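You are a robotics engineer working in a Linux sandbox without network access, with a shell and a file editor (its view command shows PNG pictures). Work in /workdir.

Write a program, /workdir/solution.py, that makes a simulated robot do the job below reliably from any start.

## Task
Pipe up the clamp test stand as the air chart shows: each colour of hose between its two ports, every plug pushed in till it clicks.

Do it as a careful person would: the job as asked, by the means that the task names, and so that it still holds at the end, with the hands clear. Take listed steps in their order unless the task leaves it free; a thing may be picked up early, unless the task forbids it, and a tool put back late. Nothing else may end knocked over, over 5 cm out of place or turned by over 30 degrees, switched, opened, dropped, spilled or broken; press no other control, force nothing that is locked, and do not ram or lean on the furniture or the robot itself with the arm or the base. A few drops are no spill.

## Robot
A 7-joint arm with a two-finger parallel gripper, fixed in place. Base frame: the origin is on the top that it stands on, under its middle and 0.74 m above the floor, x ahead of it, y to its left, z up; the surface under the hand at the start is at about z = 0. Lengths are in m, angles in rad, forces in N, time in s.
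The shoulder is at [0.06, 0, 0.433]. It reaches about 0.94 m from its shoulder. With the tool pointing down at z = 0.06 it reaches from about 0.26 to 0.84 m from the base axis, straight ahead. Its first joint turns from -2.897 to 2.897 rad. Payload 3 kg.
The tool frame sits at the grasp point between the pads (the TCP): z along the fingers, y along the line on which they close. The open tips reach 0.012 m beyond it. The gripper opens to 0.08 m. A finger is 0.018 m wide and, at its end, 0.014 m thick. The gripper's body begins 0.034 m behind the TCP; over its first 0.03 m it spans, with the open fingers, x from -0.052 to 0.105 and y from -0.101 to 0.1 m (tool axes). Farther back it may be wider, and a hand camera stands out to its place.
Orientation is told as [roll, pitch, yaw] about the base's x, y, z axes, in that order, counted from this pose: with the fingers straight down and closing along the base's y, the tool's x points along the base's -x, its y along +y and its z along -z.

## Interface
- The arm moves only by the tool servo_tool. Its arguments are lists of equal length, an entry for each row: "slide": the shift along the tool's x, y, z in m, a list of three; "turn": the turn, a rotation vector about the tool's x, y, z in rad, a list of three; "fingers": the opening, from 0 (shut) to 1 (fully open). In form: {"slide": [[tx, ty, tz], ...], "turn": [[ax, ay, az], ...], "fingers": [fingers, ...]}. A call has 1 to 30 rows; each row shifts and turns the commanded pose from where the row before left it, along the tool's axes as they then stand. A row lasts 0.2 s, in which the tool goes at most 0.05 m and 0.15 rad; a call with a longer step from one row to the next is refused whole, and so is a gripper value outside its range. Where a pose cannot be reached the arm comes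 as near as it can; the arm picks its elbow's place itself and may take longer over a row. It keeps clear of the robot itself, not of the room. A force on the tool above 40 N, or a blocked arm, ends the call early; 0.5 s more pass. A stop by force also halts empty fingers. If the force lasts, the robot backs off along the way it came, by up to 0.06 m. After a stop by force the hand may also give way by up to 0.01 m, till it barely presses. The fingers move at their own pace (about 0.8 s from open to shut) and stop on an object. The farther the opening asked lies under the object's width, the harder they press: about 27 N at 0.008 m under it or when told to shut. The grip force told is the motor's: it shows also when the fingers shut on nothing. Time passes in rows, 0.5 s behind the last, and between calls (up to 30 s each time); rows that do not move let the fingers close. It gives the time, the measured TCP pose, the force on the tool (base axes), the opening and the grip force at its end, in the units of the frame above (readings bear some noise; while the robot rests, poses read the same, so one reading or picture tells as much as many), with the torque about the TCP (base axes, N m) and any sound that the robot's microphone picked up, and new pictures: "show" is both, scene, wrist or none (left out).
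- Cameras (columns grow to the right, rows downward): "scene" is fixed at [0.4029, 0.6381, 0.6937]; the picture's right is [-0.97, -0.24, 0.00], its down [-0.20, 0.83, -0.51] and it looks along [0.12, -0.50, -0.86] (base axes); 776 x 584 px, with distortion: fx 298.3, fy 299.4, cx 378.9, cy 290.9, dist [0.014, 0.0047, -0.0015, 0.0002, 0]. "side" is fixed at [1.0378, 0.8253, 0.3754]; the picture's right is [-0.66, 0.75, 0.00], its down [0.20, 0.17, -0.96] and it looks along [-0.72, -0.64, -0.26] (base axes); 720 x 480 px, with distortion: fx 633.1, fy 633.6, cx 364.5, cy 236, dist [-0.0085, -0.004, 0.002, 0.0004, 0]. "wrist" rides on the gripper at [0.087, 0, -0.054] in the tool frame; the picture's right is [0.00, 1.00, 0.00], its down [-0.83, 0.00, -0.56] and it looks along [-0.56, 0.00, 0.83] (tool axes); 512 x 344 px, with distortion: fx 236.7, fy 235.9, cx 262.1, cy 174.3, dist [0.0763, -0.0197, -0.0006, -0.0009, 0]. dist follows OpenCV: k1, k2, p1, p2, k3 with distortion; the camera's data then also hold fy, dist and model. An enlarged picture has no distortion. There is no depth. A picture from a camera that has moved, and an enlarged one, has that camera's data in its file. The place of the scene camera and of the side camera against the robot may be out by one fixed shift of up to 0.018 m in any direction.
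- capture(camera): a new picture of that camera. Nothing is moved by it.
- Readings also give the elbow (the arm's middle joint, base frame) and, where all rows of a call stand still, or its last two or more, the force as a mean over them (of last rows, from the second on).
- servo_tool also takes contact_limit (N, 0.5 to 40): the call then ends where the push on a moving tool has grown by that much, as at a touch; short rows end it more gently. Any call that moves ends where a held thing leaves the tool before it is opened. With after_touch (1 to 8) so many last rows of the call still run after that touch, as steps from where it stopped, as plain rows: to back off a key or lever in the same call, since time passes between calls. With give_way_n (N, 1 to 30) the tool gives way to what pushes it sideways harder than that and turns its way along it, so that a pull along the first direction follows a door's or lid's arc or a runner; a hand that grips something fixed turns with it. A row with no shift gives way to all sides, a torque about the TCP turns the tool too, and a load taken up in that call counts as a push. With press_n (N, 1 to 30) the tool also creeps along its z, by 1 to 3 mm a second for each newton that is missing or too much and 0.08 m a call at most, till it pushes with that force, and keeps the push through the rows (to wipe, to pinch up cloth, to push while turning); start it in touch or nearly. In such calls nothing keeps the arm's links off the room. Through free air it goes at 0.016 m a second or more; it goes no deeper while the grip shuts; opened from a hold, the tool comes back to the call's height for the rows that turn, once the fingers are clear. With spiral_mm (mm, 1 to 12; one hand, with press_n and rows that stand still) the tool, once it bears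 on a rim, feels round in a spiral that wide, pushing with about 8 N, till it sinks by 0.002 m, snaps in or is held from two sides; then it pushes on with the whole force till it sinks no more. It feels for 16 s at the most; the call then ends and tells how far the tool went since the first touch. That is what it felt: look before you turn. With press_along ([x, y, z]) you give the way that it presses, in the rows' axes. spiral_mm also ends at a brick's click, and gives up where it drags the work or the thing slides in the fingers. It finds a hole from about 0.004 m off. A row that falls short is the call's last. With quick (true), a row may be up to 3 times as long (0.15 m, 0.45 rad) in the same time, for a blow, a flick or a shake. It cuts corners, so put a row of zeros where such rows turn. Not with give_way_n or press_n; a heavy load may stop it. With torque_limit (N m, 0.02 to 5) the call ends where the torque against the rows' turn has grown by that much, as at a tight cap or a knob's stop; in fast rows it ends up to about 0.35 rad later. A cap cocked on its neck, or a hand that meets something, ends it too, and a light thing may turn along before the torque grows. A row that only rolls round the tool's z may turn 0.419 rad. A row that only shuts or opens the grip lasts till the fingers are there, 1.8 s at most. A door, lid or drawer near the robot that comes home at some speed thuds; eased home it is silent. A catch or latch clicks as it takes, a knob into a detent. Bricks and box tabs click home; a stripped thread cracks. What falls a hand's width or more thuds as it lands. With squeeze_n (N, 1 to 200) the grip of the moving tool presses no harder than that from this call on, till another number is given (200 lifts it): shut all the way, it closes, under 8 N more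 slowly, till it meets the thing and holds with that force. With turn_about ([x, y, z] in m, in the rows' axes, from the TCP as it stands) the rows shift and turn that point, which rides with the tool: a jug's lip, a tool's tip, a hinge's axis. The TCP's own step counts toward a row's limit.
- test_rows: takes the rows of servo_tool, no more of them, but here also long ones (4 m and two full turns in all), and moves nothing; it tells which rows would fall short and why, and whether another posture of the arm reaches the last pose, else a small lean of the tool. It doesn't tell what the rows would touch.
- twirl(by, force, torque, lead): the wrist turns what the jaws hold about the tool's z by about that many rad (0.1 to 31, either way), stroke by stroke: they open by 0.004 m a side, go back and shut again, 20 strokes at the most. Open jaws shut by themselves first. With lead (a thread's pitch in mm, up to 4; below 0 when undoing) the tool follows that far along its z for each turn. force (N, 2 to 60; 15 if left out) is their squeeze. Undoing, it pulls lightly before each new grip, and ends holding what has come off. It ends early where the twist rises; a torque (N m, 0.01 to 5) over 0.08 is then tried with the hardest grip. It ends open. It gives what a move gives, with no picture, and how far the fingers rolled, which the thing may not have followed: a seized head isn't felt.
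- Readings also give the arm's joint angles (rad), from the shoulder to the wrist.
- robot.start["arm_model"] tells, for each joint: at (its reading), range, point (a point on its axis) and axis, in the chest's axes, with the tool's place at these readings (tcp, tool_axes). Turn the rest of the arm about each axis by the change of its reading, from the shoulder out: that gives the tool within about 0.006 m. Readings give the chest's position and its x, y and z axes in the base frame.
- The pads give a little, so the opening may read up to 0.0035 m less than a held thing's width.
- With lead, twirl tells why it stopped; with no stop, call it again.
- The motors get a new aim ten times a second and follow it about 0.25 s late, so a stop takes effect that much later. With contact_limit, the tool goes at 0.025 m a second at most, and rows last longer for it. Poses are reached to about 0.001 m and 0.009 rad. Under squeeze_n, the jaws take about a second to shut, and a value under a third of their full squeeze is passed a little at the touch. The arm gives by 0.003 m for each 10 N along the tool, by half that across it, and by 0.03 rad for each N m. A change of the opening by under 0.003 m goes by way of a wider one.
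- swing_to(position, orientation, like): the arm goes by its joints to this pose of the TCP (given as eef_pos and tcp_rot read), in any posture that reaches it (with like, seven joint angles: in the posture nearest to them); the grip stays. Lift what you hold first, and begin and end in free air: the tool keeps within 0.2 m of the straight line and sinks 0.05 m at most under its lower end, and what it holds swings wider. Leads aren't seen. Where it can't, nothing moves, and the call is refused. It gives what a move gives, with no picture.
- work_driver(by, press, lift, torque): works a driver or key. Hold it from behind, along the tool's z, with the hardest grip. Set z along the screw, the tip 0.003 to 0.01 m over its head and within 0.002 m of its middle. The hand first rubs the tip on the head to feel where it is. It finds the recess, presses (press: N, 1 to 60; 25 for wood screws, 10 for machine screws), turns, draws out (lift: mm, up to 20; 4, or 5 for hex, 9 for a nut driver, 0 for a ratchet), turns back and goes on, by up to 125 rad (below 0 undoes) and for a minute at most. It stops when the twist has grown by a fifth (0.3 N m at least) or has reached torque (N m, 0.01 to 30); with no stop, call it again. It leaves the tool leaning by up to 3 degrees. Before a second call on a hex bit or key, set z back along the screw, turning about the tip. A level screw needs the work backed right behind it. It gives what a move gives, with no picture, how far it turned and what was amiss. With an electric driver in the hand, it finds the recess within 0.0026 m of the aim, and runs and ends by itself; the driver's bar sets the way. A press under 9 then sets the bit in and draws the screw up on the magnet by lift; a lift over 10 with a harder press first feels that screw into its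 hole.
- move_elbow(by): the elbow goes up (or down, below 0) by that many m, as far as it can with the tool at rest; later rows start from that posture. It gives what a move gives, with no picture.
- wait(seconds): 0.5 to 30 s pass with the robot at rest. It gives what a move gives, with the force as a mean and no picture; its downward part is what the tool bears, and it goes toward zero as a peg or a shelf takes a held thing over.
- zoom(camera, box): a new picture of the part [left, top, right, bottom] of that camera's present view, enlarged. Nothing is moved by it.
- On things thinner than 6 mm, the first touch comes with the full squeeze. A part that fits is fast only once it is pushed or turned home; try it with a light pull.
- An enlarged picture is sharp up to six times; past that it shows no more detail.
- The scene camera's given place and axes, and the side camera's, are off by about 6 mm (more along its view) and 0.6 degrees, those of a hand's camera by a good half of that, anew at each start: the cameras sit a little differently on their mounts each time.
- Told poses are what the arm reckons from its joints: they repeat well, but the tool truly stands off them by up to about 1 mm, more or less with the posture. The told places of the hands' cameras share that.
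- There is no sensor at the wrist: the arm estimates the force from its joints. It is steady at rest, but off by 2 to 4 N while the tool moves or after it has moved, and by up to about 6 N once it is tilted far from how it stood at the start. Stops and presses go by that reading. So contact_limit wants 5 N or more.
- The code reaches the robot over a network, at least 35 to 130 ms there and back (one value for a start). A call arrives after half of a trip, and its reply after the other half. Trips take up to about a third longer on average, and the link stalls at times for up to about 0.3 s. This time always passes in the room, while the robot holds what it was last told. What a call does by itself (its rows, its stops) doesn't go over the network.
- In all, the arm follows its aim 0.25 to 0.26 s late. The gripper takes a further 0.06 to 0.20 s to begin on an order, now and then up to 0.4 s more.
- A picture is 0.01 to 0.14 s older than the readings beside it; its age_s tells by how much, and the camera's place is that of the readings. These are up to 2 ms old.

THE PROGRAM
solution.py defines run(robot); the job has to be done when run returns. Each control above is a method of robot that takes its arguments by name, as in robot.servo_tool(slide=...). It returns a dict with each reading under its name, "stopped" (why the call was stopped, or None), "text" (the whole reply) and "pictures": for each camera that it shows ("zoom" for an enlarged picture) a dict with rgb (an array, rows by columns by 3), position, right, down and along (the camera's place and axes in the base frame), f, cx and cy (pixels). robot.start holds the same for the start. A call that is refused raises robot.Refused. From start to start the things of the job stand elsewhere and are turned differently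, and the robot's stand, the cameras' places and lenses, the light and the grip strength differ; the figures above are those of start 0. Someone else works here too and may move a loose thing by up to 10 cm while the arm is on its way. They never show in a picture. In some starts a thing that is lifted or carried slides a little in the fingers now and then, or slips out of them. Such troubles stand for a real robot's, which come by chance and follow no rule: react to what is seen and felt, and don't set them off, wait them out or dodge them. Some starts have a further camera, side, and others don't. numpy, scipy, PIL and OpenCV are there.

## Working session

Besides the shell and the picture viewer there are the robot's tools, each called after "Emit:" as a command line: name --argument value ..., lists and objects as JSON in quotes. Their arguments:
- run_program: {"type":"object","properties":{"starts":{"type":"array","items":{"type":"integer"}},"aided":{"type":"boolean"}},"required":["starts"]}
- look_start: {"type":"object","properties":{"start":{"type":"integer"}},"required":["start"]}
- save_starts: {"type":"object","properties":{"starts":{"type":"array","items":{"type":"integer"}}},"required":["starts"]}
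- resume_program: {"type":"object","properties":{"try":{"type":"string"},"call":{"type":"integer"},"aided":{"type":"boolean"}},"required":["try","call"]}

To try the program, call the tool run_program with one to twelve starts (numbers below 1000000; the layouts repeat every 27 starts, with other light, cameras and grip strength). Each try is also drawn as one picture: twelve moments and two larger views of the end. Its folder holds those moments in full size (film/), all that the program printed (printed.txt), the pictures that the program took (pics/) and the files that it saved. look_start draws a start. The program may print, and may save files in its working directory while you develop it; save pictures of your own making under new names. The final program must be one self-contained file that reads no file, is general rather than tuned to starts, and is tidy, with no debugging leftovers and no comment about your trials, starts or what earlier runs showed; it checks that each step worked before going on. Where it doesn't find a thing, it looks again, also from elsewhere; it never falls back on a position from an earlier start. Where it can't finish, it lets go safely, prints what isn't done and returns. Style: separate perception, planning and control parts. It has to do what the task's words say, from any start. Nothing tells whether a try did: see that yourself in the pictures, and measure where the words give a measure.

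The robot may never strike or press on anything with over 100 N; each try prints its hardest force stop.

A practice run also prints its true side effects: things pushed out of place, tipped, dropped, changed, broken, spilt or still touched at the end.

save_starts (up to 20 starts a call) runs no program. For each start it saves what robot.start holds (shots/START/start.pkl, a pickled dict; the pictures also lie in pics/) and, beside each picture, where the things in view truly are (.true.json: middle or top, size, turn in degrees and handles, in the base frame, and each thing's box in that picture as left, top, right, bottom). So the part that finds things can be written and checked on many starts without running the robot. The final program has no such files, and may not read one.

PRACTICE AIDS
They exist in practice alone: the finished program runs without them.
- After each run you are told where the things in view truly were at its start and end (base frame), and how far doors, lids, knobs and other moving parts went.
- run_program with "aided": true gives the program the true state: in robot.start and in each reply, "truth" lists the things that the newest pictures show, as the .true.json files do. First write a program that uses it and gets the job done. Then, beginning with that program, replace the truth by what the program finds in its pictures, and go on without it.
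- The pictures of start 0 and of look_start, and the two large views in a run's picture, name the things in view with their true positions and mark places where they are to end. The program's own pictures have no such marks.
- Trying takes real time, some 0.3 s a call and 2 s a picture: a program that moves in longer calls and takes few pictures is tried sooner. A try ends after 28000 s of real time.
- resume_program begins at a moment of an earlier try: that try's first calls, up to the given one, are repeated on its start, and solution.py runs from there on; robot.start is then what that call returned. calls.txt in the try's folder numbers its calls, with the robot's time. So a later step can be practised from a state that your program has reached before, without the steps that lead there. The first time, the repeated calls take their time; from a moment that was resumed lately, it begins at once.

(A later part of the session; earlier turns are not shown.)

```bash
cd /workdir && sed -n 420,900p solution.py
```

```text
        slope = np.sqrt((slope ** 2).mean(-1))
        is_peak = (slope >= np.roll(slope, 1, 1)) & (slope >= np.roll(slope, -1, 1))
        favour = np.sqrt(slope) * is_peak * np.exp(-0.7 * (offsets / reach) ** 2)
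        best = favour[:, 6:-6].argmax(1) + 6
        left, top, right = (slope[np.arange(len(edges)), best + k] for k in (-1, 0, 1))
        fine = np.clip(0.5 * (left - right) / np.minimum(left - 2 * top + right, -1e-9), -1, 1)
        strength = top ** 2 / (top ** 2 + 0.006 ** 2) * self.picture.shows(edges).all(1)
        return offsets[best] + fine * step, strength, normals

    def refine(self, part, firmness):
        """Returns the fitted part and the share of its edges that were found.

        `firmness` weighs how little it may shift along and turn about the camera's three axes.
        """
        picture = self.picture
        axes = np.kron(np.eye(2), picture.camera.axes)
        spring = axes @ np.diag(np.square(firmness)) @ axes.T
        total = np.zeros(6)
        for reach in (0.0009, 0.0007, 0.0005, 0.0004, 0.0003, 0.0003):
            scale = picture.scale(part.centre)
            edges = self.edges_of(part, picture.eye)
            offsets, strength, normals = self._measure(edges, reach, scale)
            middles = edges.mean(1)
            arms = middles - part.centre
            motions = [np.broadcast_to(e, arms.shape) for e in np.eye(3)]
            motions += [np.cross(e, arms) for e in np.eye(3)]
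            here = picture.project(middles)
            jacobian = np.column_stack([
                ((picture.project(middles + 1e-5 * motion) - here) * normals).sum(1)
                for motion in motions]) / (1e-5 * scale)
            step = np.zeros(6)
            for tolerance in (reach, reach / 2, reach / 4, reach / 4):
                weight = strength / (1 + ((offsets - jacobian @ step) / tolerance) ** 2) / 0.0001 ** 2
                normal = jacobian.T @ (jacobian * weight[:, None]) + spring
                step = np.linalg.solve(normal, jacobian.T @ (weight * offsets) - spring @ total)
            total += step
            part = part.moved(step)
        agreement = strength / (1 + ((offsets - jacobian @ step) / 0.00012) ** 4)
        return part, agreement.mean()

    def fit(self, guesses, reach, firmness, keep=3, doubt=0.0):
        """The best fit and its quality; `doubt` counts against a fit for each metre from the first guess."""
        fits = [self.refine(part, firmness) for part in self.search(guesses, reach, keep)]
        return max(fits, key=lambda item: item[1] - doubt * np.linalg.norm(item[0].centre - guesses[0].centre))


def collar_colour(picture, plug, cast):
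    across = np.outer(np.linspace(-0.005, 0.005, 9), facing(plug, picture.eye)[1])
    spots = plug.point(COLLAR_AT + np.linspace(-0.003, 0.003, 5))[:, None] + across
    tint = tint_of(np.median(picture.colours_at(spots), axis=(0, 1))) - cast
    return min(COLOURS, key=lambda colour: np.linalg.norm(tint - TINTS.get(colour, 0)))


def neighbours(part, picture, steps=(0.0, 0.002, -0.002, 0.004, -0.004)):
    """The part shifted across the view by every pair of these steps."""
    return [replace(part, centre=part.centre + picture.camera.axes[:, :2] @ pair)
            for pair in itertools.product(steps, steps)]


def variants(plug, yaws=(0,), pitches=(0,), rolls=(0,), lifts=(0.0,)):
    """The plug turned about its middle, and shifted square to its flat, by every combination of these."""
    side = np.cross(plug.axis, plug.flat)
    turned = []
    for yaw, pitch, roll, lift in itertools.product(yaws, pitches, rolls, lifts):
        turn = (rotation(plug.flat * np.radians(yaw)) @ rotation(side * np.radians(pitch))
                @ rotation(plug.axis * np.radians(roll)))
        turned.append(Part(plug.centre + lift * plug.flat, turn @ plug.axis, turn @ plug.flat))
    return turned


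def between_pads(plug):
    """A plug, given in the tool's frame, as the shut fingers centre and square it."""
    return Part(plug.centre * (1, 0, 1), unit(plug.axis * (1, 0, 1)), unit(np.cross((0, 1, 0), plug.axis)))


# ---- colours ----------------------------------------------------------------

TINTS = {"red": (0.86, -0.06), "blue": (-0.38, 0.51), "green": (-0.62, -0.48), "yellow": (0.16, -0.93)}
PLATE_TINT = np.array([-0.04, 0.06])


def tint_of(rgb):
    """Red and blue against green, as logarithms: a colour without its brightness."""
    tone = np.log(rgb + 8)
    return tone[..., ::2] - tone[..., 1:2]


def colour_cast(pictures, stand):
    """The tint that light and camera give to grey, judged from the stand's plate."""
    spots = stand.to_base(plane_grid(np.r_[-0.30:-0.14:20j, 0.13:0.17:6j], np.r_[0.0:0.04:8j], PLATE[5]))
    tints = [tint_of(picture.colours_at(spots))[picture.shows(spots)] for picture in pictures]
    return np.median(np.concatenate(tints), axis=0) - PLATE_TINT


def colour_masks(rgb, cast):
    """Where a picture shows each colour of hose, and where bare metal."""
    rgb = cv2.GaussianBlur(rgb, (0, 0), 0.7)
    tint = tint_of(rgb) - cast
    strength = np.linalg.norm(tint, axis=2)
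    masks = {}
    for colour, typical in TINTS.items():
        along = tint @ unit(np.array(typical))
        masks[colour] = (along > 0.48 * np.linalg.norm(typical)) & (along > 0.93 * strength)
    light = np.log(rgb.max(2) + 8)
    shade = cv2.morphologyEx(light, cv2.MORPH_BLACKHAT, np.ones((27, 27), np.uint8))
    grey = (strength < 0.2) & (tint @ (-0.4, 0.9) > -0.06)
    masks["black"] = (strength < 0.2) & (shade > np.where(grey, 0.4, 0.6)) & (light < np.percentile(light, 75) - 0.55)
    masks["black"] &= ~ndimage.binary_dilation(np.any([masks[colour] for colour in TINTS], 0), iterations=2)
    masks["metal"] = grey & ~masks["black"]
    return masks


def inset(mask):
    """How many pixels each point of a mask lies from its rim."""
    return cv2.distanceTransform(mask.astype(np.uint8), cv2.DIST_L2, cv2.DIST_MASK_PRECISE)


class View(Picture):
    """Tiles taken from one place, joined and sorted by colour."""

    def __init__(self, tiles, cast):
        self.f, self.camera, self.eye = tiles[0].f, tiles[0].camera, tiles[0].eye
        spans = np.array([(np.array([(0, 0), tile.rgb.shape[1::-1]]) - tile.middle) / tile.f for tile in tiles])
        self.middle = -self.f * spans.min((0, 1))
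        size = tuple(np.int32(self.middle + self.f * spans.max((0, 1))))
        self.rgb = np.zeros(size[::-1] + (3,), np.float32)
        self.masks = {name: np.zeros(size[::-1], np.float32) for name in COLOURS + ("metal",)}
        for tile in tiles:
            ratio = self.f / tile.f
            placing = np.column_stack([ratio * np.eye(2), self.middle - ratio * tile.middle])
            layers = [(np.float32(mask), self.masks[name]) for name, mask in colour_masks(tile.rgb, cast).items()]
            for layer, whole in layers + [(tile.rgb, self.rgb)]:
                cv2.warpAffine(layer, placing, size, whole, borderMode=cv2.BORDER_TRANSPARENT)
        self.masks = {name: np.uint8(mask > 0.5) for name, mask in self.masks.items()}
        self.insets = {colour: inset(cv2.morphologyEx(self.masks[colour], cv2.MORPH_CLOSE, disc(2)))
                       for colour in COLOURS}

    def sample(self, image, points):
        """Values of an image of this view at any array of points."""
        x, y = np.moveaxis(np.rint(np.clip(self.project(points), 0, np.array(image.shape[::-1]) - 1)), -1, 0)
        return image[y.astype(int), x.astype(int)]

    def blobs(self, colour, least):
        """Middles and radii, in pixels, of the thick patches of a colour."""
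        depth = cv2.GaussianBlur(self.insets[colour], (0, 0), 1.5)
        y, x = np.nonzero((depth == cv2.dilate(depth, disc(7))) & (self.insets[colour] > least))
        return np.column_stack([x, y]).astype(float), self.insets[colour][y, x]

    def at_heights(self, pixels, heights):
        """For each pixel, the points of its ray at these heights."""
        rays = self.rays(pixels)[..., None, :]
        return self.eye + rays * ((heights - self.eye[2]) / rays[..., 2])[..., None]


# ---- the chart --------------------------------------------------------------

def chart_dots(view):
    """The round dots in a view, largest first: (colour, pixel)."""
    circle = heading_vector(np.arange(0.0, 360.0, 10.0))[None, :, :2]
    dots = [(radius, colour, pixel) for colour in COLOURS for pixel, radius in zip(*view.blobs(colour, 4.5))
            if lookup(view.masks[colour], pixel + 1.7 * radius * circle).mean() < 0.17]
    return [dot[1:] for dot in sorted(dots, key=lambda dot: -dot[0])[:24]]


def read_chart(view):
    """The two ports of each colour, or None.

    The chart holds a plan of the stand with a dot of the hose's colour on each port.
    """
    dots = chart_dots(view)
    if len(dots) < len(PORTS):
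        return None
    pixels = np.array([pixel for _, pixel in dots])
    plan = PORT_TOPS[:, :2] * (-1, 1)
    seen, model = pixels @ (1, 1j), plan @ (1, 1j)
    best = (np.inf, None)
    for first, last in itertools.permutations(seen, 2):
        scale = (last - first) / (model[4] - model[0])
        if scale.real > abs(scale.imag):
            gaps = np.abs(first + scale * (model - model[0])[:, None] - seen) / abs(scale)
            match = linear_sum_assignment(gaps)
            best = min(best, (gaps[match].sum(), match[1]), key=lambda item: item[0])
    if best[1] is None:
        return None
    mapping, _ = cv2.findHomography(plan, pixels[best[1]])
    if mapping is None or np.abs(cv2.perspectiveTransform(plan[None], mapping) - pixels[best[1]]).max() > 6:
        return None
    piping = {colour: [port for port, k in zip(PORTS, best[1]) if dots[k][0] == colour] for colour in COLOURS}
    return piping if all(len(ports) == 2 for ports in piping.values()) else None


# ---- hoses and plugs --------------------------------------------------------

@dataclass
class Hose:
    points: np.ndarray      # on its middle line, in no order
    plugs: list             # the loose ones
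    ports: set              # where its other plugs stand
    under: set              # colours of the hoses that lie across it


def middle_line(view, colour):
    """The ridges of a colour's patches, but for broad ones such as the chart's labels."""
    depth = view.insets[colour]
    filled = cv2.morphologyEx(view.masks[colour], cv2.MORPH_CLOSE, disc(5))
    broad = cv2.dilate(cv2.erode(filled, np.ones((15, 41))), np.ones((31, 61))) * (colour in TINTS)
    return (depth > 0.9) & (depth >= cv2.dilate(depth, np.ones((3, 3))) - 0.45) & (broad == 0)


def strands_of(points):
    """The points that hang together in pieces of some length."""
    if len(points) == 0:
        return points
    tree = cKDTree(points)
    count, labels = connected_components(tree.sparse_distance_matrix(tree, 0.009), directed=False)
    lengths = np.array([np.linalg.norm(np.ptp(points[labels == k], axis=0)) for k in range(count)])
    return points[((lengths > 0.025) & (np.bincount(labels) >= 8))[labels]]


def collar_of(views, colour, view, pixel):
    """The point on a pixel's ray where the views agree on a collar, or None."""
    ray = view.at_heights(pixel, np.arange(PLUG_REST, 0.13, 0.002))
    radii = np.array([other.sample(other.insets[colour], ray) * other.camera.to_local(ray)[:, 2] / other.f
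                      for other in views])
    agreed = np.sum((radii > 0.004) & (radii < 0.0105), 0) >= np.where(ray[:, 2] < 0.012, 2, 3)
    score = agreed * (np.minimum(radii, 0.0065).sum(0) + 0.0006 * (ray[:, 2] < 0.008))
    return ray[score.argmax()] if agreed.any() else None


def plug_at(views, colour, collar):
    """How well metal ahead of a collar and hose behind it bear out a plug, and that plug."""
    heading, tilt = (grid.ravel() for grid in np.meshgrid(np.r_[0:360:3.0], np.radians(np.r_[-80:41:10])))
    axes = heading_vector(heading) * np.cos(tilt)[:, None] + np.outer(np.sin(tilt), UP)
    sides = heading_vector(heading + 90)

    def share(name, stations):
        along, across = np.transpose(stations)[..., None, None] / 1000
        return np.array([view.sample(view.masks[name], collar + along * axes + across * sides).mean(0)
                         for view in views])

    metal = share("metal", [(a, b) for a in (10, 14, 18, 22) for b in (-5.5, -3, 0, 3, 5.5)]
                  + [(a, b) for a in (27, 30, 33, 35) for b in (-2, 0, 2)])
    hose = share(colour, [(a, 0) for a in range(-18, -7, 2)])
    beside = share(colour, [(a, b) for a in (-14, -18) for b in (-6, 6)])
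    score = np.sort(np.sqrt(metal * hose) - 0.5 * beside, axis=0)[-2:].mean(0) + 0.1 * metal.mean(0)
    score -= 0.1 + 0.3 * np.minimum(np.abs(tilt), 0.5) + (collar[2] + 0.0375 * axes[:, 2] < 0)
    best = score.argmax()
    axis = axes[best]
    return score[best], Part(collar - COLLAR_AT * axis, axis, np.cross(axis, sides[best]))


def lying_across(views, colour, trace):
    """Colours that fill the gaps in this hose, as seen from above."""
    votes = dict.fromkeys(COLOURS, 0.0)
    for view in views:
        count, labels = cv2.connectedComponents(view.masks[colour])
        sizes = np.bincount(view.sample(labels, trace), minlength=count)
        parts = [np.argwhere(labels == k) for k in range(1, count) if sizes[k] >= 3]
        for first, second in itertools.combinations(parts, 2):
            gaps, nearest = cKDTree(first).query(second, distance_upper_bound=45)
            k = gaps.argmin()
            if np.isfinite(gaps[k]):
                bridge = tuple(np.rint(np.linspace(first[nearest[k]], second[k], 12)).astype(int).T)
                for other in COLOURS:
                    votes[other] += view.masks[other][bridge].mean()
    return {other for other in COLOURS if other != colour and votes[other] > 0.9}


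class HoseFinder:
    """Finds the hoses in three views from above."""

    def __init__(self, stand, piping):
        self.stand, self.piping = stand, piping
        self.dark_marks = None

    def open_ports(self, views):
        """The ports whose bare hole shows in two of the views."""
        return {port for port, top in zip(PORTS, self.stand.to_base(PORT_TOPS))
                if sum(centre_of_hole(view, top) is not None for view in views) >= 2}

    def find(self, views, latched):
        if self.dark_marks is None:
            self.dark_marks = [(view, cv2.dilate(view.masks["black"], disc(4))) for view in views]
        hoses = {}
        for colour in COLOURS:
            trace, ports = self._trace(views, colour), latched & set(self.piping[colour])
            plugs = self._plugs(views, colour)[:2 - len(ports)]
            hoses[colour] = Hose(trace, plugs, ports, lying_across(views, colour, trace))
        return hoses

    def _credible(self, points, colour):
        """Whether points are over the bench and no part of the stand, the chart or the robot."""
        local = self.stand.to_local(points)
        x, y, z = np.moveaxis(local, -1, 0)
        marked = np.all([view.sample(marks, points) for view, marks in self.dark_marks], 0)
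        return ((np.abs(x) < 0.56) & (y < BENCH_FRONT + 0.01) & (y > CHART_FRONT - 0.03 - 0.3 * z)
                & (box_distance(local, FITTINGS) > 0.001) & (post_distance(local, PORT_TOPS) > 0.001)
                & (box_distance(points, ROBOT_MOUNT) > 0.004)
                & ~(marked & (colour == "black") & (y < PLATE[3] + 0.008 + 0.2 * z)))

    def _trace(self, views, colour):
        """Points where the middle lines of one colour meet from all views."""
        lines = [middle_line(view, colour) for view in views]
        offsets = [np.minimum(inset(~line), 99) for line in lines]
        heights = np.arange(HOSE_RADIUS, 0.22, 0.002)
        found = []
        for view, line in zip(views, lines):
            pixels = np.argwhere(line)[:, ::-1]
            pixels = pixels[np.unique(pixels // 4, axis=0, return_index=True)[1]]
            rays = view.at_heights(pixels, heights)
            miss = np.sqrt(sum(other.sample(offset, rays) ** 2 for other, offset in zip(views, offsets)))
            best = np.arange(len(rays)), (miss + 8 * heights + 0.7 * (heights > 0.005)).argmin(1)
            found.append(rays[best][miss[best] < 2.1])
        points = np.concatenate(found)
        points = points[np.unique(points // 0.003, axis=0, return_index=True)[1]]
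        return strands_of(points[self._credible(points, colour)])

    def _in_the_open(self, collar):
        local = self.stand.to_local(collar)
        return (local[1] > PLATE[2] and box_distance(local, FITTINGS) > 0.012
                and post_distance(local, PORT_TOPS + UP * (SHOULDER + PLUG_HALF)) > 0.006)

    def _plugs(self, views, colour):
        """The plugs of one colour that lie in the open, the surest first."""
        found = []
        for view in views:
            for pixel in view.blobs(colour, 0.004 * view.f / view.eye[2])[0]:
                collar = collar_of(views, colour, view, pixel)
                if collar is not None and self._credible(collar, colour) and self._in_the_open(collar):
                    found.append(plug_at(views, colour, collar))
        plugs = []
        for score, plug in sorted(found, key=lambda item: -item[0]):
            gaps = [np.linalg.norm(other.point(COLLAR_AT) - plug.point(COLLAR_AT)) for other in plugs]
            if score > 0.55 and min(gaps, default=1) > 0.016:
                plugs.append(plug)
        return plugs


# =============================================================================
# Planning
# =============================================================================

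TOOL_DOWN = np.diag([-1.0, 1.0, -1.0])


def tool_axes(heading, lean):
    turn = Rotation.from_euler("yz", np.stack([lean, heading - 180], -1), degrees=True)
    return turn.as_matrix() @ TOOL_DOWN


@dataclass
class Pose:
    """A pose of the hand with level jaws.

    The camera is on the side of `heading`, which is not wrapped and so also
    tells how far the wrist is wound.  With `lean` above 0 the fingers point
    toward the heading.
    """
    tip: np.ndarray
    heading: float
    lean: float

    @property
    def frame(self):
        return Frame(self.tip, tool_axes(self.heading, self.lean))

    def shifted(self, by):
        return replace(self, tip=self.tip + by)

    def at_height(self, z):
        return self.shifted(UP * (z - self.tip[2]))

    def toward(self, other, share):
        return Pose(self.tip + share * (other.tip - self.tip),
                    self.heading + share * (other.heading - self.heading),
                    self.lean + share * (other.lean - self.lean))


def pose_with_eye(eye, heading, lean):
    pose = Pose(np.asarray(eye, float), heading, lean)
    return pose.shifted(-pose.frame.axes @ HAND_CAMERA)


def nearest_turn(angle, near):
    return near + (angle - near + 180) % 360 - 180


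class Kinematics:
    """The arm's joint chain, worked out for many poses at once."""

    def __init__(self, start):
        model, chest = start["arm_model"], np.array(start["chest position"])
        self.rest = np.array(model["at"])
        self.low, self.high = np.array(model["range"]).T
        self.points = np.array(model["point"]) + chest
        self.axes = unit(np.array(model["axis"]))
        self.tool = Frame(np.array(model["tcp"]) + chest, np.array(model["tool_axes"]).T)
        self.stand = None

    def forward(self, angles):
        """Tool places, tool axes, joint places and joint axes for rows of joint angles."""
        turn, shift = np.tile(np.eye(3), (len(angles), 1, 1)), np.zeros((len(angles), 3))
        points, axes = [], []
        for point, axis, change in zip(self.points, self.axes, (angles - self.rest).T):
            points.append(turn @ point + shift)
            axes.append(turn @ axis)
            turn = turn @ rotation(np.outer(change, axis))
            shift = points[-1] - turn @ point
        return (turn @ self.tool.origin + shift, turn @ self.tool.axes,
                np.stack(points, 1), np.stack(axes, 1))

    def leeway(self, pivots, hinges):
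        """How far the elbow stays from wall and pole, and the wrist from the stand, once that is found."""
        if self.stand is None:
            return np.ones((3, len(pivots)))
        wrist = self.stand.to_local(pivots[:, 5, None] + WRIST_SPAN[:, None] * hinges[:, 5, None])
        return np.array([self.stand.to_local(pivots[:, 3])[:, 1] - ELBOW_LIMIT,
                         box_distance(pivots[:, 3], ROBOT_MOUNT) - ELBOW_RADIUS,
                         box_distance(wrist, [STAND_BULK]).min(1) - WRIST_RADIUS])

    def settle(self, angles, poses, rounds):
        """Bring rows of joint angles to the poses while easing them away from their limits.

        Also gives each row's least margin to a limit, below 0 if the pose is missed.
        """
        tips = np.array([pose.tip for pose in poses])
        wanted = tool_axes(*np.array([(pose.heading, pose.lean) for pose in poses], float).T)
        for left in range(rounds, 0, -1):
            places, axes, pivots, hinges = self.forward(angles)
            error = np.hstack([tips - places, 0.15 * np.cross(axes, wanted, axis=1).sum(2)])
            effect = np.concatenate([np.cross(hinges, places[:, None] - pivots), 0.3 * hinges], 2)
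            ease = np.exp((self.low - angles) / 0.3) - np.exp((angles - self.high) / 0.3)
            ease[:, 2] -= 0.15 * angles[:, 2]
            leeway = self.leeway(pivots, hinges)
            sway = np.cross(hinges[:, :3], pivots[:, 3, None] - pivots[:, :3])
            leftward, forward = 15 * np.exp(-leeway[:2, :, None].clip(0) / 0.05)
            ease[:, :3] += leftward * sway[..., 1] + forward * sway[..., 0]
            ease *= 0.4 * (left > 5 or rounds < 5)
            rest = error - np.einsum("nji,nj->ni", effect, ease)
            push = np.linalg.solve(effect.swapaxes(1, 2) @ effect + 1e-4 * np.eye(6), rest[..., None])
            step = (effect @ push)[..., 0] + ease
            step /= np.maximum(1, np.abs(step).max(1, keepdims=True) / 0.3)
            angles = np.clip(angles + step, self.low, self.high)
            backward = np.abs(angles[:, 0]) + np.abs(angles[:, 2]) > np.pi      # the shoulder has a plainer twin
            angles[backward, :3] = angles[backward, :3] * (1, -1, 1) - np.sign(angles[backward, :3]) * (np.pi, 0, np.pi)
        margin = np.hstack([angles - self.low, self.high - angles, 8 * leeway.T]).min(1)
        return angles, np.where(np.linalg.norm(error, axis=1) < 3e-4, margin, -1.0)

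    def solve(self, poses, above=0.0):
        """Postures from which the hand can go down by `above` to the poses, and their margins.

        Each is the better of two: got by turning the hand first, or by leaning it first.
        """
        upright = [replace(pose, heading=np.clip(pose.heading, *span), lean=0.0)
                   for span in ((0, 500), (180, 280)) for pose in poses]
        targets = poses + poses
        leaning = [replace(first, lean=pose.lean) for first, pose in zip(upright, targets)]
        tips = np.array([pose.tip for pose in targets])
        swing = heading_of(tips - self.points[0]) - heading_of(self.tool.origin - self.points[0])
        wind = np.array([pose.heading for pose in upright]) - 180 - heading_of(-self.tool.axes[:, 0])
        angles = np.tile(self.rest, (len(targets), 1))
        angles[:, [0, 6]] += np.radians([swing, swing - wind]).T
        for starts, ends in ((upright, leaning), (leaning, targets)):
            for share in np.linspace(0.125, 1, 8):
                angles, _ = self.settle(angles, [a.toward(b, share) for a, b in zip(starts, ends)], 2)
        angles, margins = self.settle(angles, targets, 50)
        best = margins.reshape(2, -1).argmax(0) * len(poses) + np.arange(len(poses))
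        angles, higher = self.settle(angles[best], [pose.shifted(UP * above) for pose in poses], 12)
        return angles, np.minimum(margins[best], higher)

    def nearest(self, angles, tip, pointing):
        """A posture like this one with the tool at a place, pointing as asked where the joints allow."""
        def misfit(trial):
            places, axes, *joints = self.forward(trial[None])
            return np.concatenate([(places[0] - tip) / 0.015, (axes[0, :, 2] - pointing) / 0.3, trial - angles,
                                   np.maximum(0.04 - self.leeway(*joints)[:, 0], 0) / 0.015])

        bounds = self.low + 0.15, self.high - 0.15
        return least_squares(misfit, np.clip(angles, *bounds), bounds=bounds, ftol=1e-3).x

    def route(self, first, last, poses):
```

```bash
cd /workdir && sed -n 900,1360p solution.py
```

```text
    def route(self, first, last, poses):
        """The postures to pass between two others, to go by way of the poses and near the lines between."""
        marks = np.array([(pose.heading, pose.lean, *(100 * pose.tip)) for pose in poses])
        progress = np.cumsum(np.abs(np.diff(marks, axis=0)).sum(1) + 1e-9)
        postures = [self.nearest(first + share * (last - first), pose.tip, pose.frame.axes[:, 2])
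                    for pose, share in zip(poses[1:-1], progress / progress[-1])]
        return [posture for a, b in zip([first] + postures, postures + [last])
                for posture in self._split(a, b, 2)][:-1]

    def _split(self, first, last, depth):
        between = np.linspace(first, last, 5)
        places, axes = self.forward(between)[:2]
        line = np.linspace(places[0], places[-1], 41)
        off_line = np.linalg.norm(places[:, None] - line, axis=2).min(1)
        if depth == 0 or np.all(off_line < np.clip(0.25 * (places[:, 2] - 0.11), 0.01, 0.07)):
            return [last]
        middle = self.nearest(between[2], line[20], unit(axes[0, :, 2] + axes[-1, :, 2]))
        return self._split(first, middle, depth - 1) + self._split(middle, last, depth - 1)

    def pose_of(self, frame, angles):
        """The pose with level jaws that is nearest to a frame of the tool."""
        wound = 180 + np.degrees(angles @ (1, 0, 0.8, 0, -0.9, 0, -1))
        heading = nearest_turn(heading_of(frame.axes[:, 1]) + 90, wound)
        lean = np.arctan2(frame.axes[:, 2] @ heading_vector(heading), -frame.axes[2, 2])
        return Pose(frame.origin, heading, np.degrees(lean))


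# ---- room for the hand ------------------------------------------------------

def block_surface(near, far, spacing):
    """Points on the faces of a block of the hand."""
    nx, ny, nz = (int(abs(size) / spacing) + 2 for size in (far[1] - far[0], far[3] - far[2], far[4] - near[4]))
    grid = np.array([plane_grid(np.linspace(x0, x1, nx), np.linspace(y0, y1, ny), z)
                     for x0, x1, y0, y1, z in np.linspace(near, far, nz)])
    outside = np.ones(grid.shape[:3], bool)
    outside[1:-1, 1:-1, 1:-1] = False
    return grid[outside]


@lru_cache
def finger_shape(opening):
    """All that the fingers sweep as they close from an opening on a plug."""
    finger = block_surface((-0.009, 0.009, 0.006, opening / 2 + 0.014, 0.012),
                           (-0.011, 0.011, 0.006, opening / 2 + 0.029, -0.034), 0.003)
    return cKDTree(np.concatenate([finger, finger * (1, -1, 1)]))


BODY_SHAPE = cKDTree(np.concatenate([block_surface(*block, 0.006) for block in HAND_BLOCKS]))


class Room:
    """What stands and lies in the way of the hand when it handles one hose."""

    def __init__(self, stand, hoses, colour):
        self.stand = stand
        self.filled = set().union(*(hose.ports for hose in hoses.values()))
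        self.strands = np.concatenate([hose.points for other, hose in hoses.items() if other != colour])
        plugs = [plug.point(np.array([-0.015, -0.005, 0.005, 0.014]))
                 for other, hose in hoses.items() if other != colour for plug in hose.plugs]
        self.plugs = np.reshape(plugs, (-1, 3))

    def _gap(self, points, spared):
        tops = [top + UP * 0.036 * (port in self.filled) for port, top in PORTS.items() if port != spared]
        local = self.stand.to_local(points)
        low = points[:, 2] < 0.125
        gaps = (points[:, 2], 0.9 * (local[:, 1] - CHART_FRONT + 0.45 * local[:, 2]),
                box_distance(local[low], (PLATE,) + FITTINGS), post_distance(local[low], tops),
                box_distance(points, ROBOT_MOUNT) - 0.002)
        return min(gap.min(initial=0.03) for gap in gaps)

    def gaps(self, pose, opening, spared=None):
        """How far the fingers, and the rest of the hand, stay from all fixed things."""
        frame = pose.frame
        return np.array([self._gap(frame.to_base(shape.data), spared)
                         for shape in (finger_shape(opening), BODY_SHAPE)])

    def crowding(self, pose, opening):
        """0 with all other hoses and plugs well clear, 1 or more where the hand would touch one."""
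        def overlap(shape, points, radius):
            gap = shape.query(pose.frame.to_local(points), distance_upper_bound=0.02)[0].min(initial=1.0)
            return np.clip((radius + 0.004 - gap) / 0.004, 0, 1.3)

        fingers = finger_shape(opening)
        return (overlap(fingers, self.strands, HOSE_RADIUS) ** 2 + 0.2 * overlap(BODY_SHAPE, self.strands, 0.004)
                + 2 * overlap(fingers, self.plugs, 0.006) ** 2 + 2 * overlap(BODY_SHAPE, self.plugs, 0.005) ** 2)

    def elbow_room(self, place):
        """Distance from a place to the nearest other hose or plug."""
        return np.linalg.norm(np.concatenate([self.strands, self.plugs]) - place, axis=1).min(initial=1.0)

    def raised_clear(self, pose):
        while np.any(self.gaps(pose, PICK_OPENING) < (0.004, 0.008)) and pose.tip[2] < 0.4:
            pose = pose.shifted(UP * 0.005)
        return pose


# ---- choices ----------------------------------------------------------------

PICK_OPENING = 0.026
PINCH_OPENING = 0.018
HOLD_OPENING = 0.012
RELEASE_OPENING = 0.022
GRIP_BEHIND = 0.008         # the hand holds a plug this far behind its middle
LOOK_HEIGHT = 0.04          # from this far over a grasp, the hand looks and goes straight down
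SIGHT_HEIGHT = 0.024        # the same over a port
WHOLE_LENGTH = HOSE_LENGTH + 2 * PLUG_HALF      # from one plug's tail to the other's nose
HANG_DROP, HANG_BACK = 0.402, 0.055             # where the other nose hangs, from a hand with a plug
TETHER = 0.29               # a free plug is dragged along once it is this far from the other's port
TAUT_BEND = 0.022           # radius of the bends at the ends of a hose that is just taut
CARRY_HEIGHT = 0.24
SWEEP_LOW, SWEEP_HIGH = STEM + 0.0015, 0.05     # over a seat: to push a hose with the stem, and to pass over it
PINCH_COST = 4.0
# Pinches as (skew to the hose, lean, how much less the fingers open): the plain ones, then the awkward ones.
PINCH_STYLES = (list(itertools.product((0, -30, 30), (0, 25), (0.0,))),
                list(itertools.product((-15, 15), (0, 25, 45), (0.0,))) + [(-40, 45, 0.0), (40, 45, 0.0)],
                list(itertools.product((0, -15, 15, -30, 30), (0, 35), (0.005,))))


@dataclass
class Hold:
    """A place on a hose, the way and the length from there to the end to be moved, and the end that stays."""
    place: np.ndarray
    way: np.ndarray
    root: np.ndarray
    tail: float

    @property
    def on_plug(self):
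        return self.tail < 2 * PLUG_HALF


@dataclass
class Grasp:
    """A way to take a plug for plugging in, or else to pinch a hold and draw the hose's end into the open."""
    cost: float
    colour: str
    pose: Pose
    plug: Part = None
    hold: Hold = None
    turn: float = 0.0           # the hand's heading against the hold's way
    opening: float = PICK_OPENING


def shortfall(value, wanted):
    return np.clip(1 - value / wanted, 0, None) ** 2


def tip_drop(lean):
    """How far the fingers' lowest corner is under the grasp point."""
    return 0.012 * np.cos(np.radians(lean)) + 0.009 * abs(np.sin(np.radians(lean)))


def grasp_pose(plug, heading, lean, rise):
    tilt = np.degrees(np.arcsin(plug.axis[2]))
    above = np.cross(plug.axis, heading_vector(heading + 90.0))
    pose = Pose(plug.point(-GRIP_BEHIND) + rise * above, heading, lean + tilt)
    return pose.at_height(max(pose.tip[2], tip_drop(pose.lean) + 0.001))


def seat_pose(held, port, heading):
    lean = -np.degrees(np.arctan2(held.axis[0], held.axis[2]))
    return Pose(port + UP * SHOULDER - tool_axes(heading, lean) @ held.centre, heading, lean)


def withdrawn(pose, by):
    return pose.shifted(-by * pose.frame.axes[:, 2])


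def windings(heading):
    """The values of a heading that the wrist may be wound to."""
    return [value for value in heading % 360 + np.array([0.0, 360.0]) if value < 470]


def lengths_along(points, start):
    """Length of hose from the point nearest to `start` to each of its points."""
    gaps = np.linalg.norm(points[:, None] - points, axis=2)
    links = np.maximum(gaps * (gaps < 0.012), minimum_spanning_tree(gaps).toarray())
    offsets = np.linalg.norm(points - start, axis=1)
    return dijkstra(links, directed=False, indices=offsets.argmin()) + offsets.min()


def winding_cost(root, start, seat):
    """How much a rooted hose is twisted, or wound round the hand, as its end is carried to a seat."""
    before = nearest_turn(heading_of(start.tip - root), start.heading)
    after = nearest_turn(heading_of(seat.tip - root), before)
    return (abs(seat.heading - start.heading - 2 * (after - before)) / 200
            + (max(abs(seat.heading - after) - 150, 0) / 60) ** 2)


def crossing_cost(root, seat):
    """How much the hand at a seat stands between the plug and the hose's root."""
    return 4 * shortfall(abs(nearest_turn(heading_of(root - seat.tip), seat.heading) - seat.heading), 100)


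def cheapest(grasps):
    return min(grasps, key=lambda grasp: grasp.cost, default=None)


class Planner:
    """Chooses grasps, places and ways for the hoses as they were last seen."""

    def __init__(self, kinematics, stand, piping, hoses):
        self.kinematics, self.stand, self.piping, self.hoses = kinematics, stand, piping, hoses
        self.rooms = {colour: Room(stand, hoses, colour) for colour in COLOURS}
        self.last_seats = lru_cache(self._last_seats)

    def port(self, name):
        return self.stand.to_base(PORTS[name])

    def ports_to_fill(self, colour):
        """The empty ports of a hose, in the order in which to fill them: the valve's last."""
        return [port for port in reversed(self.piping[colour]) if port not in self.hoses[colour].ports]

    def _reachable(self, grasps, above=LOOK_HEIGHT):
        """The grasps that the arm can take, dearer near its limits."""
        if not grasps:
            return []
        margins = self.kinematics.solve([grasp.pose for grasp in grasps], above)[1]
        return [replace(grasp, cost=grasp.cost + 2 * shortfall(margin, 0.3) + 8 * shortfall(margin, 0.12))
                for grasp, margin in zip(grasps, margins) if margin > 0.02]

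    def _last_seats(self, colour, lean):
        """The seats in a hose's last port for a plug that was taken with this lean."""
        plug = Part(UP * PLUG_REST, heading_vector(0.0), UP)
        return self.seats(colour, plug.within(grasp_pose(plug, 0.0, lean, 0.009).frame), self.ports_to_fill(colour)[-1])

    def _onward_cost(self, colour, root, pose, lean):
        """How much dearer than need be the seat of a hose's second plug gets if it is taken so."""
        least = min((seat.cost + crossing_cost(root, seat.pose) for seat in self.last_seats(colour, 45)), default=0)
        return min([seat.cost + crossing_cost(root, seat.pose) + winding_cost(root, pose, seat.pose) - least
                    for seat in self.last_seats(colour, lean)] + [PINCH_COST + 1])

    # ---- what to take -------------------------------------------------------

    def plug_grasps(self, colour, plug):
        room, grasps = self.rooms[colour], []
        for heading, skew, lean, rise in itertools.product(
                windings(heading_of(plug.axis)), (0, -12, 12), (45, 41, 37), (0.009, 0.012)):
            pose = grasp_pose(plug, heading + skew, lean, rise)
            fingers, body = room.gaps(pose, PICK_OPENING)
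            if fingers > 0.0003 and body > 0.003:
                cost = (2 * room.crowding(pose, PICK_OPENING) + 4 * shortfall(body, 0.009)
                        + 0.07 * abs(skew) + 0.15 * (45 - lean) + 250 * (rise - 0.009))
                if self.hoses[colour].ports:
                    cost += self._onward_cost(colour, self.roots(colour)[0], pose, lean)
                grasps.append(Grasp(cost, colour, pose, plug))
        return self._reachable(grasps)

    def roots(self, colour):
        """Where the hose is fast, or else both of its ends."""
        hose = self.hoses[colour]
        if hose.ports:
            return [self.port(min(hose.ports)) + UP * (SHOULDER + PLUG_HALF)]
        if len(hose.points) == 0:
            return [self.stand.origin]
        end = hose.points[lengths_along(hose.points, hose.points[0]).argmax()]
        return [end, hose.points[lengths_along(hose.points, end).argmax()]]

    def _whole_length(self, hose, lengths):
        """How far it is from a hose's root to its far nose, given the lengths to its points."""
        for plug in hose.plugs:
            gaps = np.linalg.norm(hose.points - plug.point(-PLUG_HALF), axis=1)
            to_nose = lengths[gaps.argmin()] + gaps.min() + 2 * PLUG_HALF
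            if to_nose > lengths.max():
                return to_nose
        return max(WHOLE_LENGTH, min(lengths.max(), 0.44) + 0.035)

    def far_end(self, colour, place):
        return max(self.roots(colour), key=lambda end: np.linalg.norm(end - place))

    def _holds(self, colour):
        """The places for a pinch on a hose and on its plugs."""
        hose = self.hoses[colour]
        for plug in hose.plugs:
            yield Hold(plug.point(-GRIP_BEHIND), plug.axis, self.far_end(colour, plug.centre), PLUG_HALF + GRIP_BEHIND)
        for root in self.roots(colour) if len(hose.points) else []:
            lengths = lengths_along(hose.points, root)
            tails = self._whole_length(hose, lengths) - lengths
            for k in np.unique(lengths // 0.015, return_index=True)[1]:
                near = np.linalg.norm(hose.points - hose.points[k], axis=1) < 0.012
                if near.sum() >= 5 and 0.055 < tails[k] < (0.27 if hose.ports else 0.34):
                    way = unit((lengths[near] - lengths[near].mean()) @ hose.points[near] + 1e-12)
                    yield Hold(hose.points[near].mean(0), way, root, tails[k])

    def _pinch_pose(self, colour, hold, heading, lean, opening):
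        """The fingers as far past a hold as they go without touching anything else; or None."""
        collars = np.reshape([plug.point(COLLAR_AT) for plug in self.hoses[colour].plugs if not hold.on_plug], (-1, 3))
        floors = np.array([0.0, PLATE[5], hold.place[2] - HOSE_RADIUS * (1 + hold.on_plug)])
        for tips in np.unique(np.clip(floors + 0.0013, hold.place[2] - 0.007, floors[-1] + 0.0014)):
            pose = Pose(hold.place, heading, lean).at_height(tips + tip_drop(lean))
            if (np.all(self.rooms[colour].gaps(pose, opening) > (0.001, 0.004))
                    and np.all(finger_shape(opening).query(pose.frame.to_local(collars))[0] > 0.012)):
                return pose
        return None

    def pinches(self, colour):
        """Ways to take a hose just to move it, the nearer to a free end the better; awkward ones if need be."""
        holds = [hold for hold in self._holds(colour) if abs(hold.way[2]) < 0.8]
        grasps = []
        for styles in PINCH_STYLES:
            found = []
            for hold, turn, (skew, lean, narrower) in itertools.product(holds, (0, 180), styles):
                opening = (PICK_OPENING if hold.on_plug else PINCH_OPENING) - narrower
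                heading = nearest_turn(heading_of(hold.way) + turn + skew, 275)
                pose = self._pinch_pose(colour, hold, heading, lean, opening)
                if pose and (abs(skew) + 3000 * narrower < 20 or not hold.on_plug):
                    cost = (PINCH_COST + 10 * (hold.tail - 0.03) + 3 * self.rooms[colour].crowding(pose, opening)
                            + 0.02 * lean + abs(skew) / 60 + 300 * narrower + 1.0 * (turn == 0))
                    found.append(Grasp(cost, colour, pose, None, hold, turn + skew, opening))
            grasps += self._reachable(sorted(found, key=lambda grasp: grasp.cost)[:200])
            if grasps and cheapest(grasps).cost < PINCH_COST + 3:
                break
        return grasps

    def next_grasp(self, tried):
        """The best grasp to go on with, shunning those `tried` in vain; None if there is none.

        A hose that is begun is finished first, and upper hoses go before lower ones.
        """
        counts = {colour: len(hose.ports) for colour, hose in self.hoses.items()}
        empty = set(PORTS) - self.rooms[COLOURS[0]].filled
        delays = {colour: 0 for colour in COLOURS if counts[colour] == 1}
        for colour in [colour for colour in COLOURS if counts[colour] == 0]:
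            delays[colour] = (10 + 2 * sum(counts[other] == 0 for other in self.hoses[colour].under)
                              + 15 * sum(len(CROWDS.get(port, set()) & empty) for port in self.piping[colour]))

        def weighed(grasp):
            alike = [other for other in tried
                     if other.colour == grasp.colour and (other.plug is None) == (grasp.plug is None)]
            vain = sum(0.8 + 1.5 * (np.linalg.norm(other.pose.tip - grasp.pose.tip) < 0.025) for other in alike)
            return replace(grasp, cost=grasp.cost + delays[grasp.colour] + vain)

        grasps = [weighed(grasp) for colour in delays for plug in self.hoses[colour].plugs
                  for grasp in self.plug_grasps(colour, plug)]
        for colour in sorted(delays, key=delays.get):
            if not grasps or cheapest(grasps).cost > PINCH_COST + delays[colour]:
                grasps += map(weighed, self.pinches(colour))
        return cheapest(grasps)

    # ---- where to put it ----------------------------------------------------

    def landings(self, colour, anchor, farthest, near, rooted):
        """Ways for a plug to lie on the open bench, easy to take, its hose leading to the anchor."""
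        room, grasps = self.rooms[colour], []
        spots = plane_grid(np.r_[-0.30:0.36:0.025], np.r_[0.13:0.215:0.02], PLUG_REST).reshape(-1, 3)
        for local, bend in itertools.product(spots, (0, -20, 20)):
            place = self.stand.to_base(local)
            slack = farthest - np.linalg.norm((place - anchor)[:2])
            plug = Part(place, heading_vector(heading_of(place - anchor) + bend), UP)
            for heading in windings(heading_of(plug.axis)) if 0 < slack < 0.1 else []:
                pose = grasp_pose(plug, heading, 45, 0.009)
                cost = (3 * shortfall(room.elbow_room(place), 0.045) + 4 * abs(local[1] - 0.16) + 0.05 * abs(bend)
                        + 10 * slack + 5 * abs(local[0] - self.stand.to_local(near)[0]))
                grasps.append(Grasp(cost, colour, pose, plug))
        grasps = self._reachable(grasps)
        for grasp in grasps if rooted else []:
            grasp.cost += self._onward_cost(colour, anchor, grasp.pose, 45)
        for skew in (-18, 18) if grasps else ():
            poses = [replace(grasp.pose, heading=grasp.pose.heading + skew).shifted(-0.015 * grasp.plug.axis)
                     for grasp in grasps]
            for grasp, pose, margin in zip(grasps, poses, self.kinematics.solve(poses)[1]):
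                grasp.cost += shortfall(max(margin, 0), 0.2) + shortfall(room.gaps(pose, PICK_OPENING)[1], 0.008)
        return grasps

    def best_landing(self, colour, anchor, farthest, near, heading=None):
        """The best of those, or None; given the hand's heading, one that winds little hose round the hand."""
        landings = self.landings(colour, anchor, farthest, near, self.hoses[colour].ports)
        for landing in landings if heading is not None else []:
            landing.cost += (max(abs(landing.pose.heading - heading) - 90, 0) / 60) ** 2
        return cheapest(landings)

    def is_clear(self, colour, pose, port, angles, opening=RELEASE_OPENING):
        """Whether fingers, hand and arm get to a pose at a port from the posture just over it."""
        return (pose.tip[2] - tip_drop(pose.lean) > self.port(port)[2] - 0.001
                and self.rooms[colour].gaps(pose, opening, port).min() > 0
                and self.kinematics.settle(angles[None], [pose], 5)[1][0] > -0.05)

    def seats(self, colour, held, port):
        """The ways to hold the plug home in the port."""
        room, seats = self.rooms[colour], []
        for seat in self._reachable([Grasp(0.0, colour, seat_pose(held, self.port(port), heading))
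                                     for heading in np.r_[40:200:4.0, 340:490:4.0]], SIGHT_HEIGHT):
            poses = [seat.pose.shifted(UP * -0.002)] + [withdrawn(seat.pose, by) for by in (0.015, 0.03, 0.08)]
            gap = min(room.gaps(pose, RELEASE_OPENING, port).min() for pose in poses)
            if gap > 0.002:
                seat.cost += 5 * shortfall(gap, 0.012) + room.crowding(seat.pose, RELEASE_OPENING)
                seats.append(seat)
        return seats

    def first_seat(self, colour, held, port):
        """For a hose's first plug: its seat, where the other lands, and the pose that hangs it there; or None.

        A hose that is bent double is twisted by twice the angle that its bend is swung round,
        so the hand hangs it with the heading that makes up for this.
        """
        options = []
        for seat, landing in itertools.product(self.seats(colour, held, port),
                                               self.landings(colour, self.port(port), TETHER, self.stand.origin, True)):
            swing = (heading_of(landing.plug.centre - self.port(port)) - seat.pose.heading) % 360 - 180
            heading = seat.pose.heading + 2 * swing
            over = self.aloft(landing.plug.point(PLUG_HALF), heading, HANG_DROP)
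            cost = seat.cost + landing.cost + abs(over.heading - heading) / 100 + 3 * shortfall(180 - abs(swing), 60)
            options.append((cost, seat.pose, landing.plug, over.shifted(HANG_BACK * heading_vector(over.heading))))
        return min(options, key=lambda option: option[0])[1:] if options else None

    def second_seat(self, colour, held, port, start):
        """The seat of a hose's second plug, the hand not across the hose nor twisting it much; or None."""
        root = self.roots(colour)[0]
        seats = self.seats(colour, held, port)
        for seat in seats:
            seat.cost += winding_cost(root, start, seat.pose) + crossing_cost(root, seat.pose)
        return cheapest(seats).pose if seats else None

    # ---- by which way -------------------------------------------------------

    def aloft(self, place, heading, height):
        """An easy pose with the fingers down, over the bench before the stand and near a place."""
        local = self.stand.to_local(place)
        tip = self.stand.to_base([local[0], np.clip(local[1], 0.07, 0.21), height])
        shoulder = self.kinematics.points[0]
        span = np.array([0.34 if height < 0.4 else 0.28, 0.68])
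        tip[0] = np.clip(tip[0], *(shoulder[0] + np.sqrt(np.maximum(span ** 2 - tip[1] ** 2, 0.01))))
        side = heading_of(tip - shoulder)
        return Pose(tip, np.clip(heading, side + 80, side + 370), 0.0)

    def straightening(self, colour, held, start):
        """A slack and a just taut pose that draw a rooted hose away from the robot; None if it is far from that.

        A hose keeps the arch behind its first plug, which could else come to rest on the platform.
        """
        root = self.roots(colour)[0]
        if box_distance(root, ROBOT_MOUNT) > 0.07:
            return None
        way = unit(np.array([0.62, 0.72, 0.3]))
        pose = Pose(np.zeros(3), 100.0 if start.heading < 240 else 380.0, 45.0)
        plug = held.carried_by(pose.frame)
        in_bends = sum(TAUT_BEND * (2 - np.linalg.norm(way + axis)) for axis in (UP, plug.axis))
        taut = pose.shifted(root + (HOSE_LENGTH - in_bends) * way - plug.point(-PLUG_HALF))
        return taut.shifted(-0.09 * way), taut

    def way_to_port(self, colour, start, seat):
        """Poses by which a hose's second plug is carried; the wrist is wound with the fingers down."""
        way = [start.at_height(0.3)]
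        if np.sum(box_distance(self.stand.to_local(self.hoses[colour].points), [UNDER_LEVER]) == 0) > 3:
            way = [start.at_height(0.16)] + [Pose(tip, start.heading, 0.0) for tip in self.stand.to_base(ROUND_LEVER)]
        for share in (0.25, 0.75) if abs(seat.heading - start.heading) > 120 else (0.5,):
            between = start.toward(seat, share)
            way.append(self.aloft(between.tip, between.heading, CARRY_HEIGHT))
        return [tethered(pose, self.roots(colour)[0], 0.31) for pose in way]

    def way_to_sweep(self, colour, seat, port, angles, strokes):
        """Poses by which the plug's stem pushes a hose off the top of a port, each stroke as far as there is room."""
        def station(along, height):
            return seat.shifted(along * heading_vector(seat.heading) + UP * height)

        def has_room(along, height=SWEEP_LOW):
            return self.is_clear(colour, station(along, height), port, angles, HOLD_OPENING)

        ends = [[0.0, *itertools.takewhile(has_room, np.linspace(0, end, 9))][-1] for end in strokes]
        way = [(0.0, SWEEP_HIGH), (ends[0], SWEEP_HIGH)] if ends[0] else []
        way += [(end, SWEEP_LOW) for end in ends] + [(ends[-1], SIGHT_HEIGHT), (0.0, SIGHT_HEIGHT)]
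```

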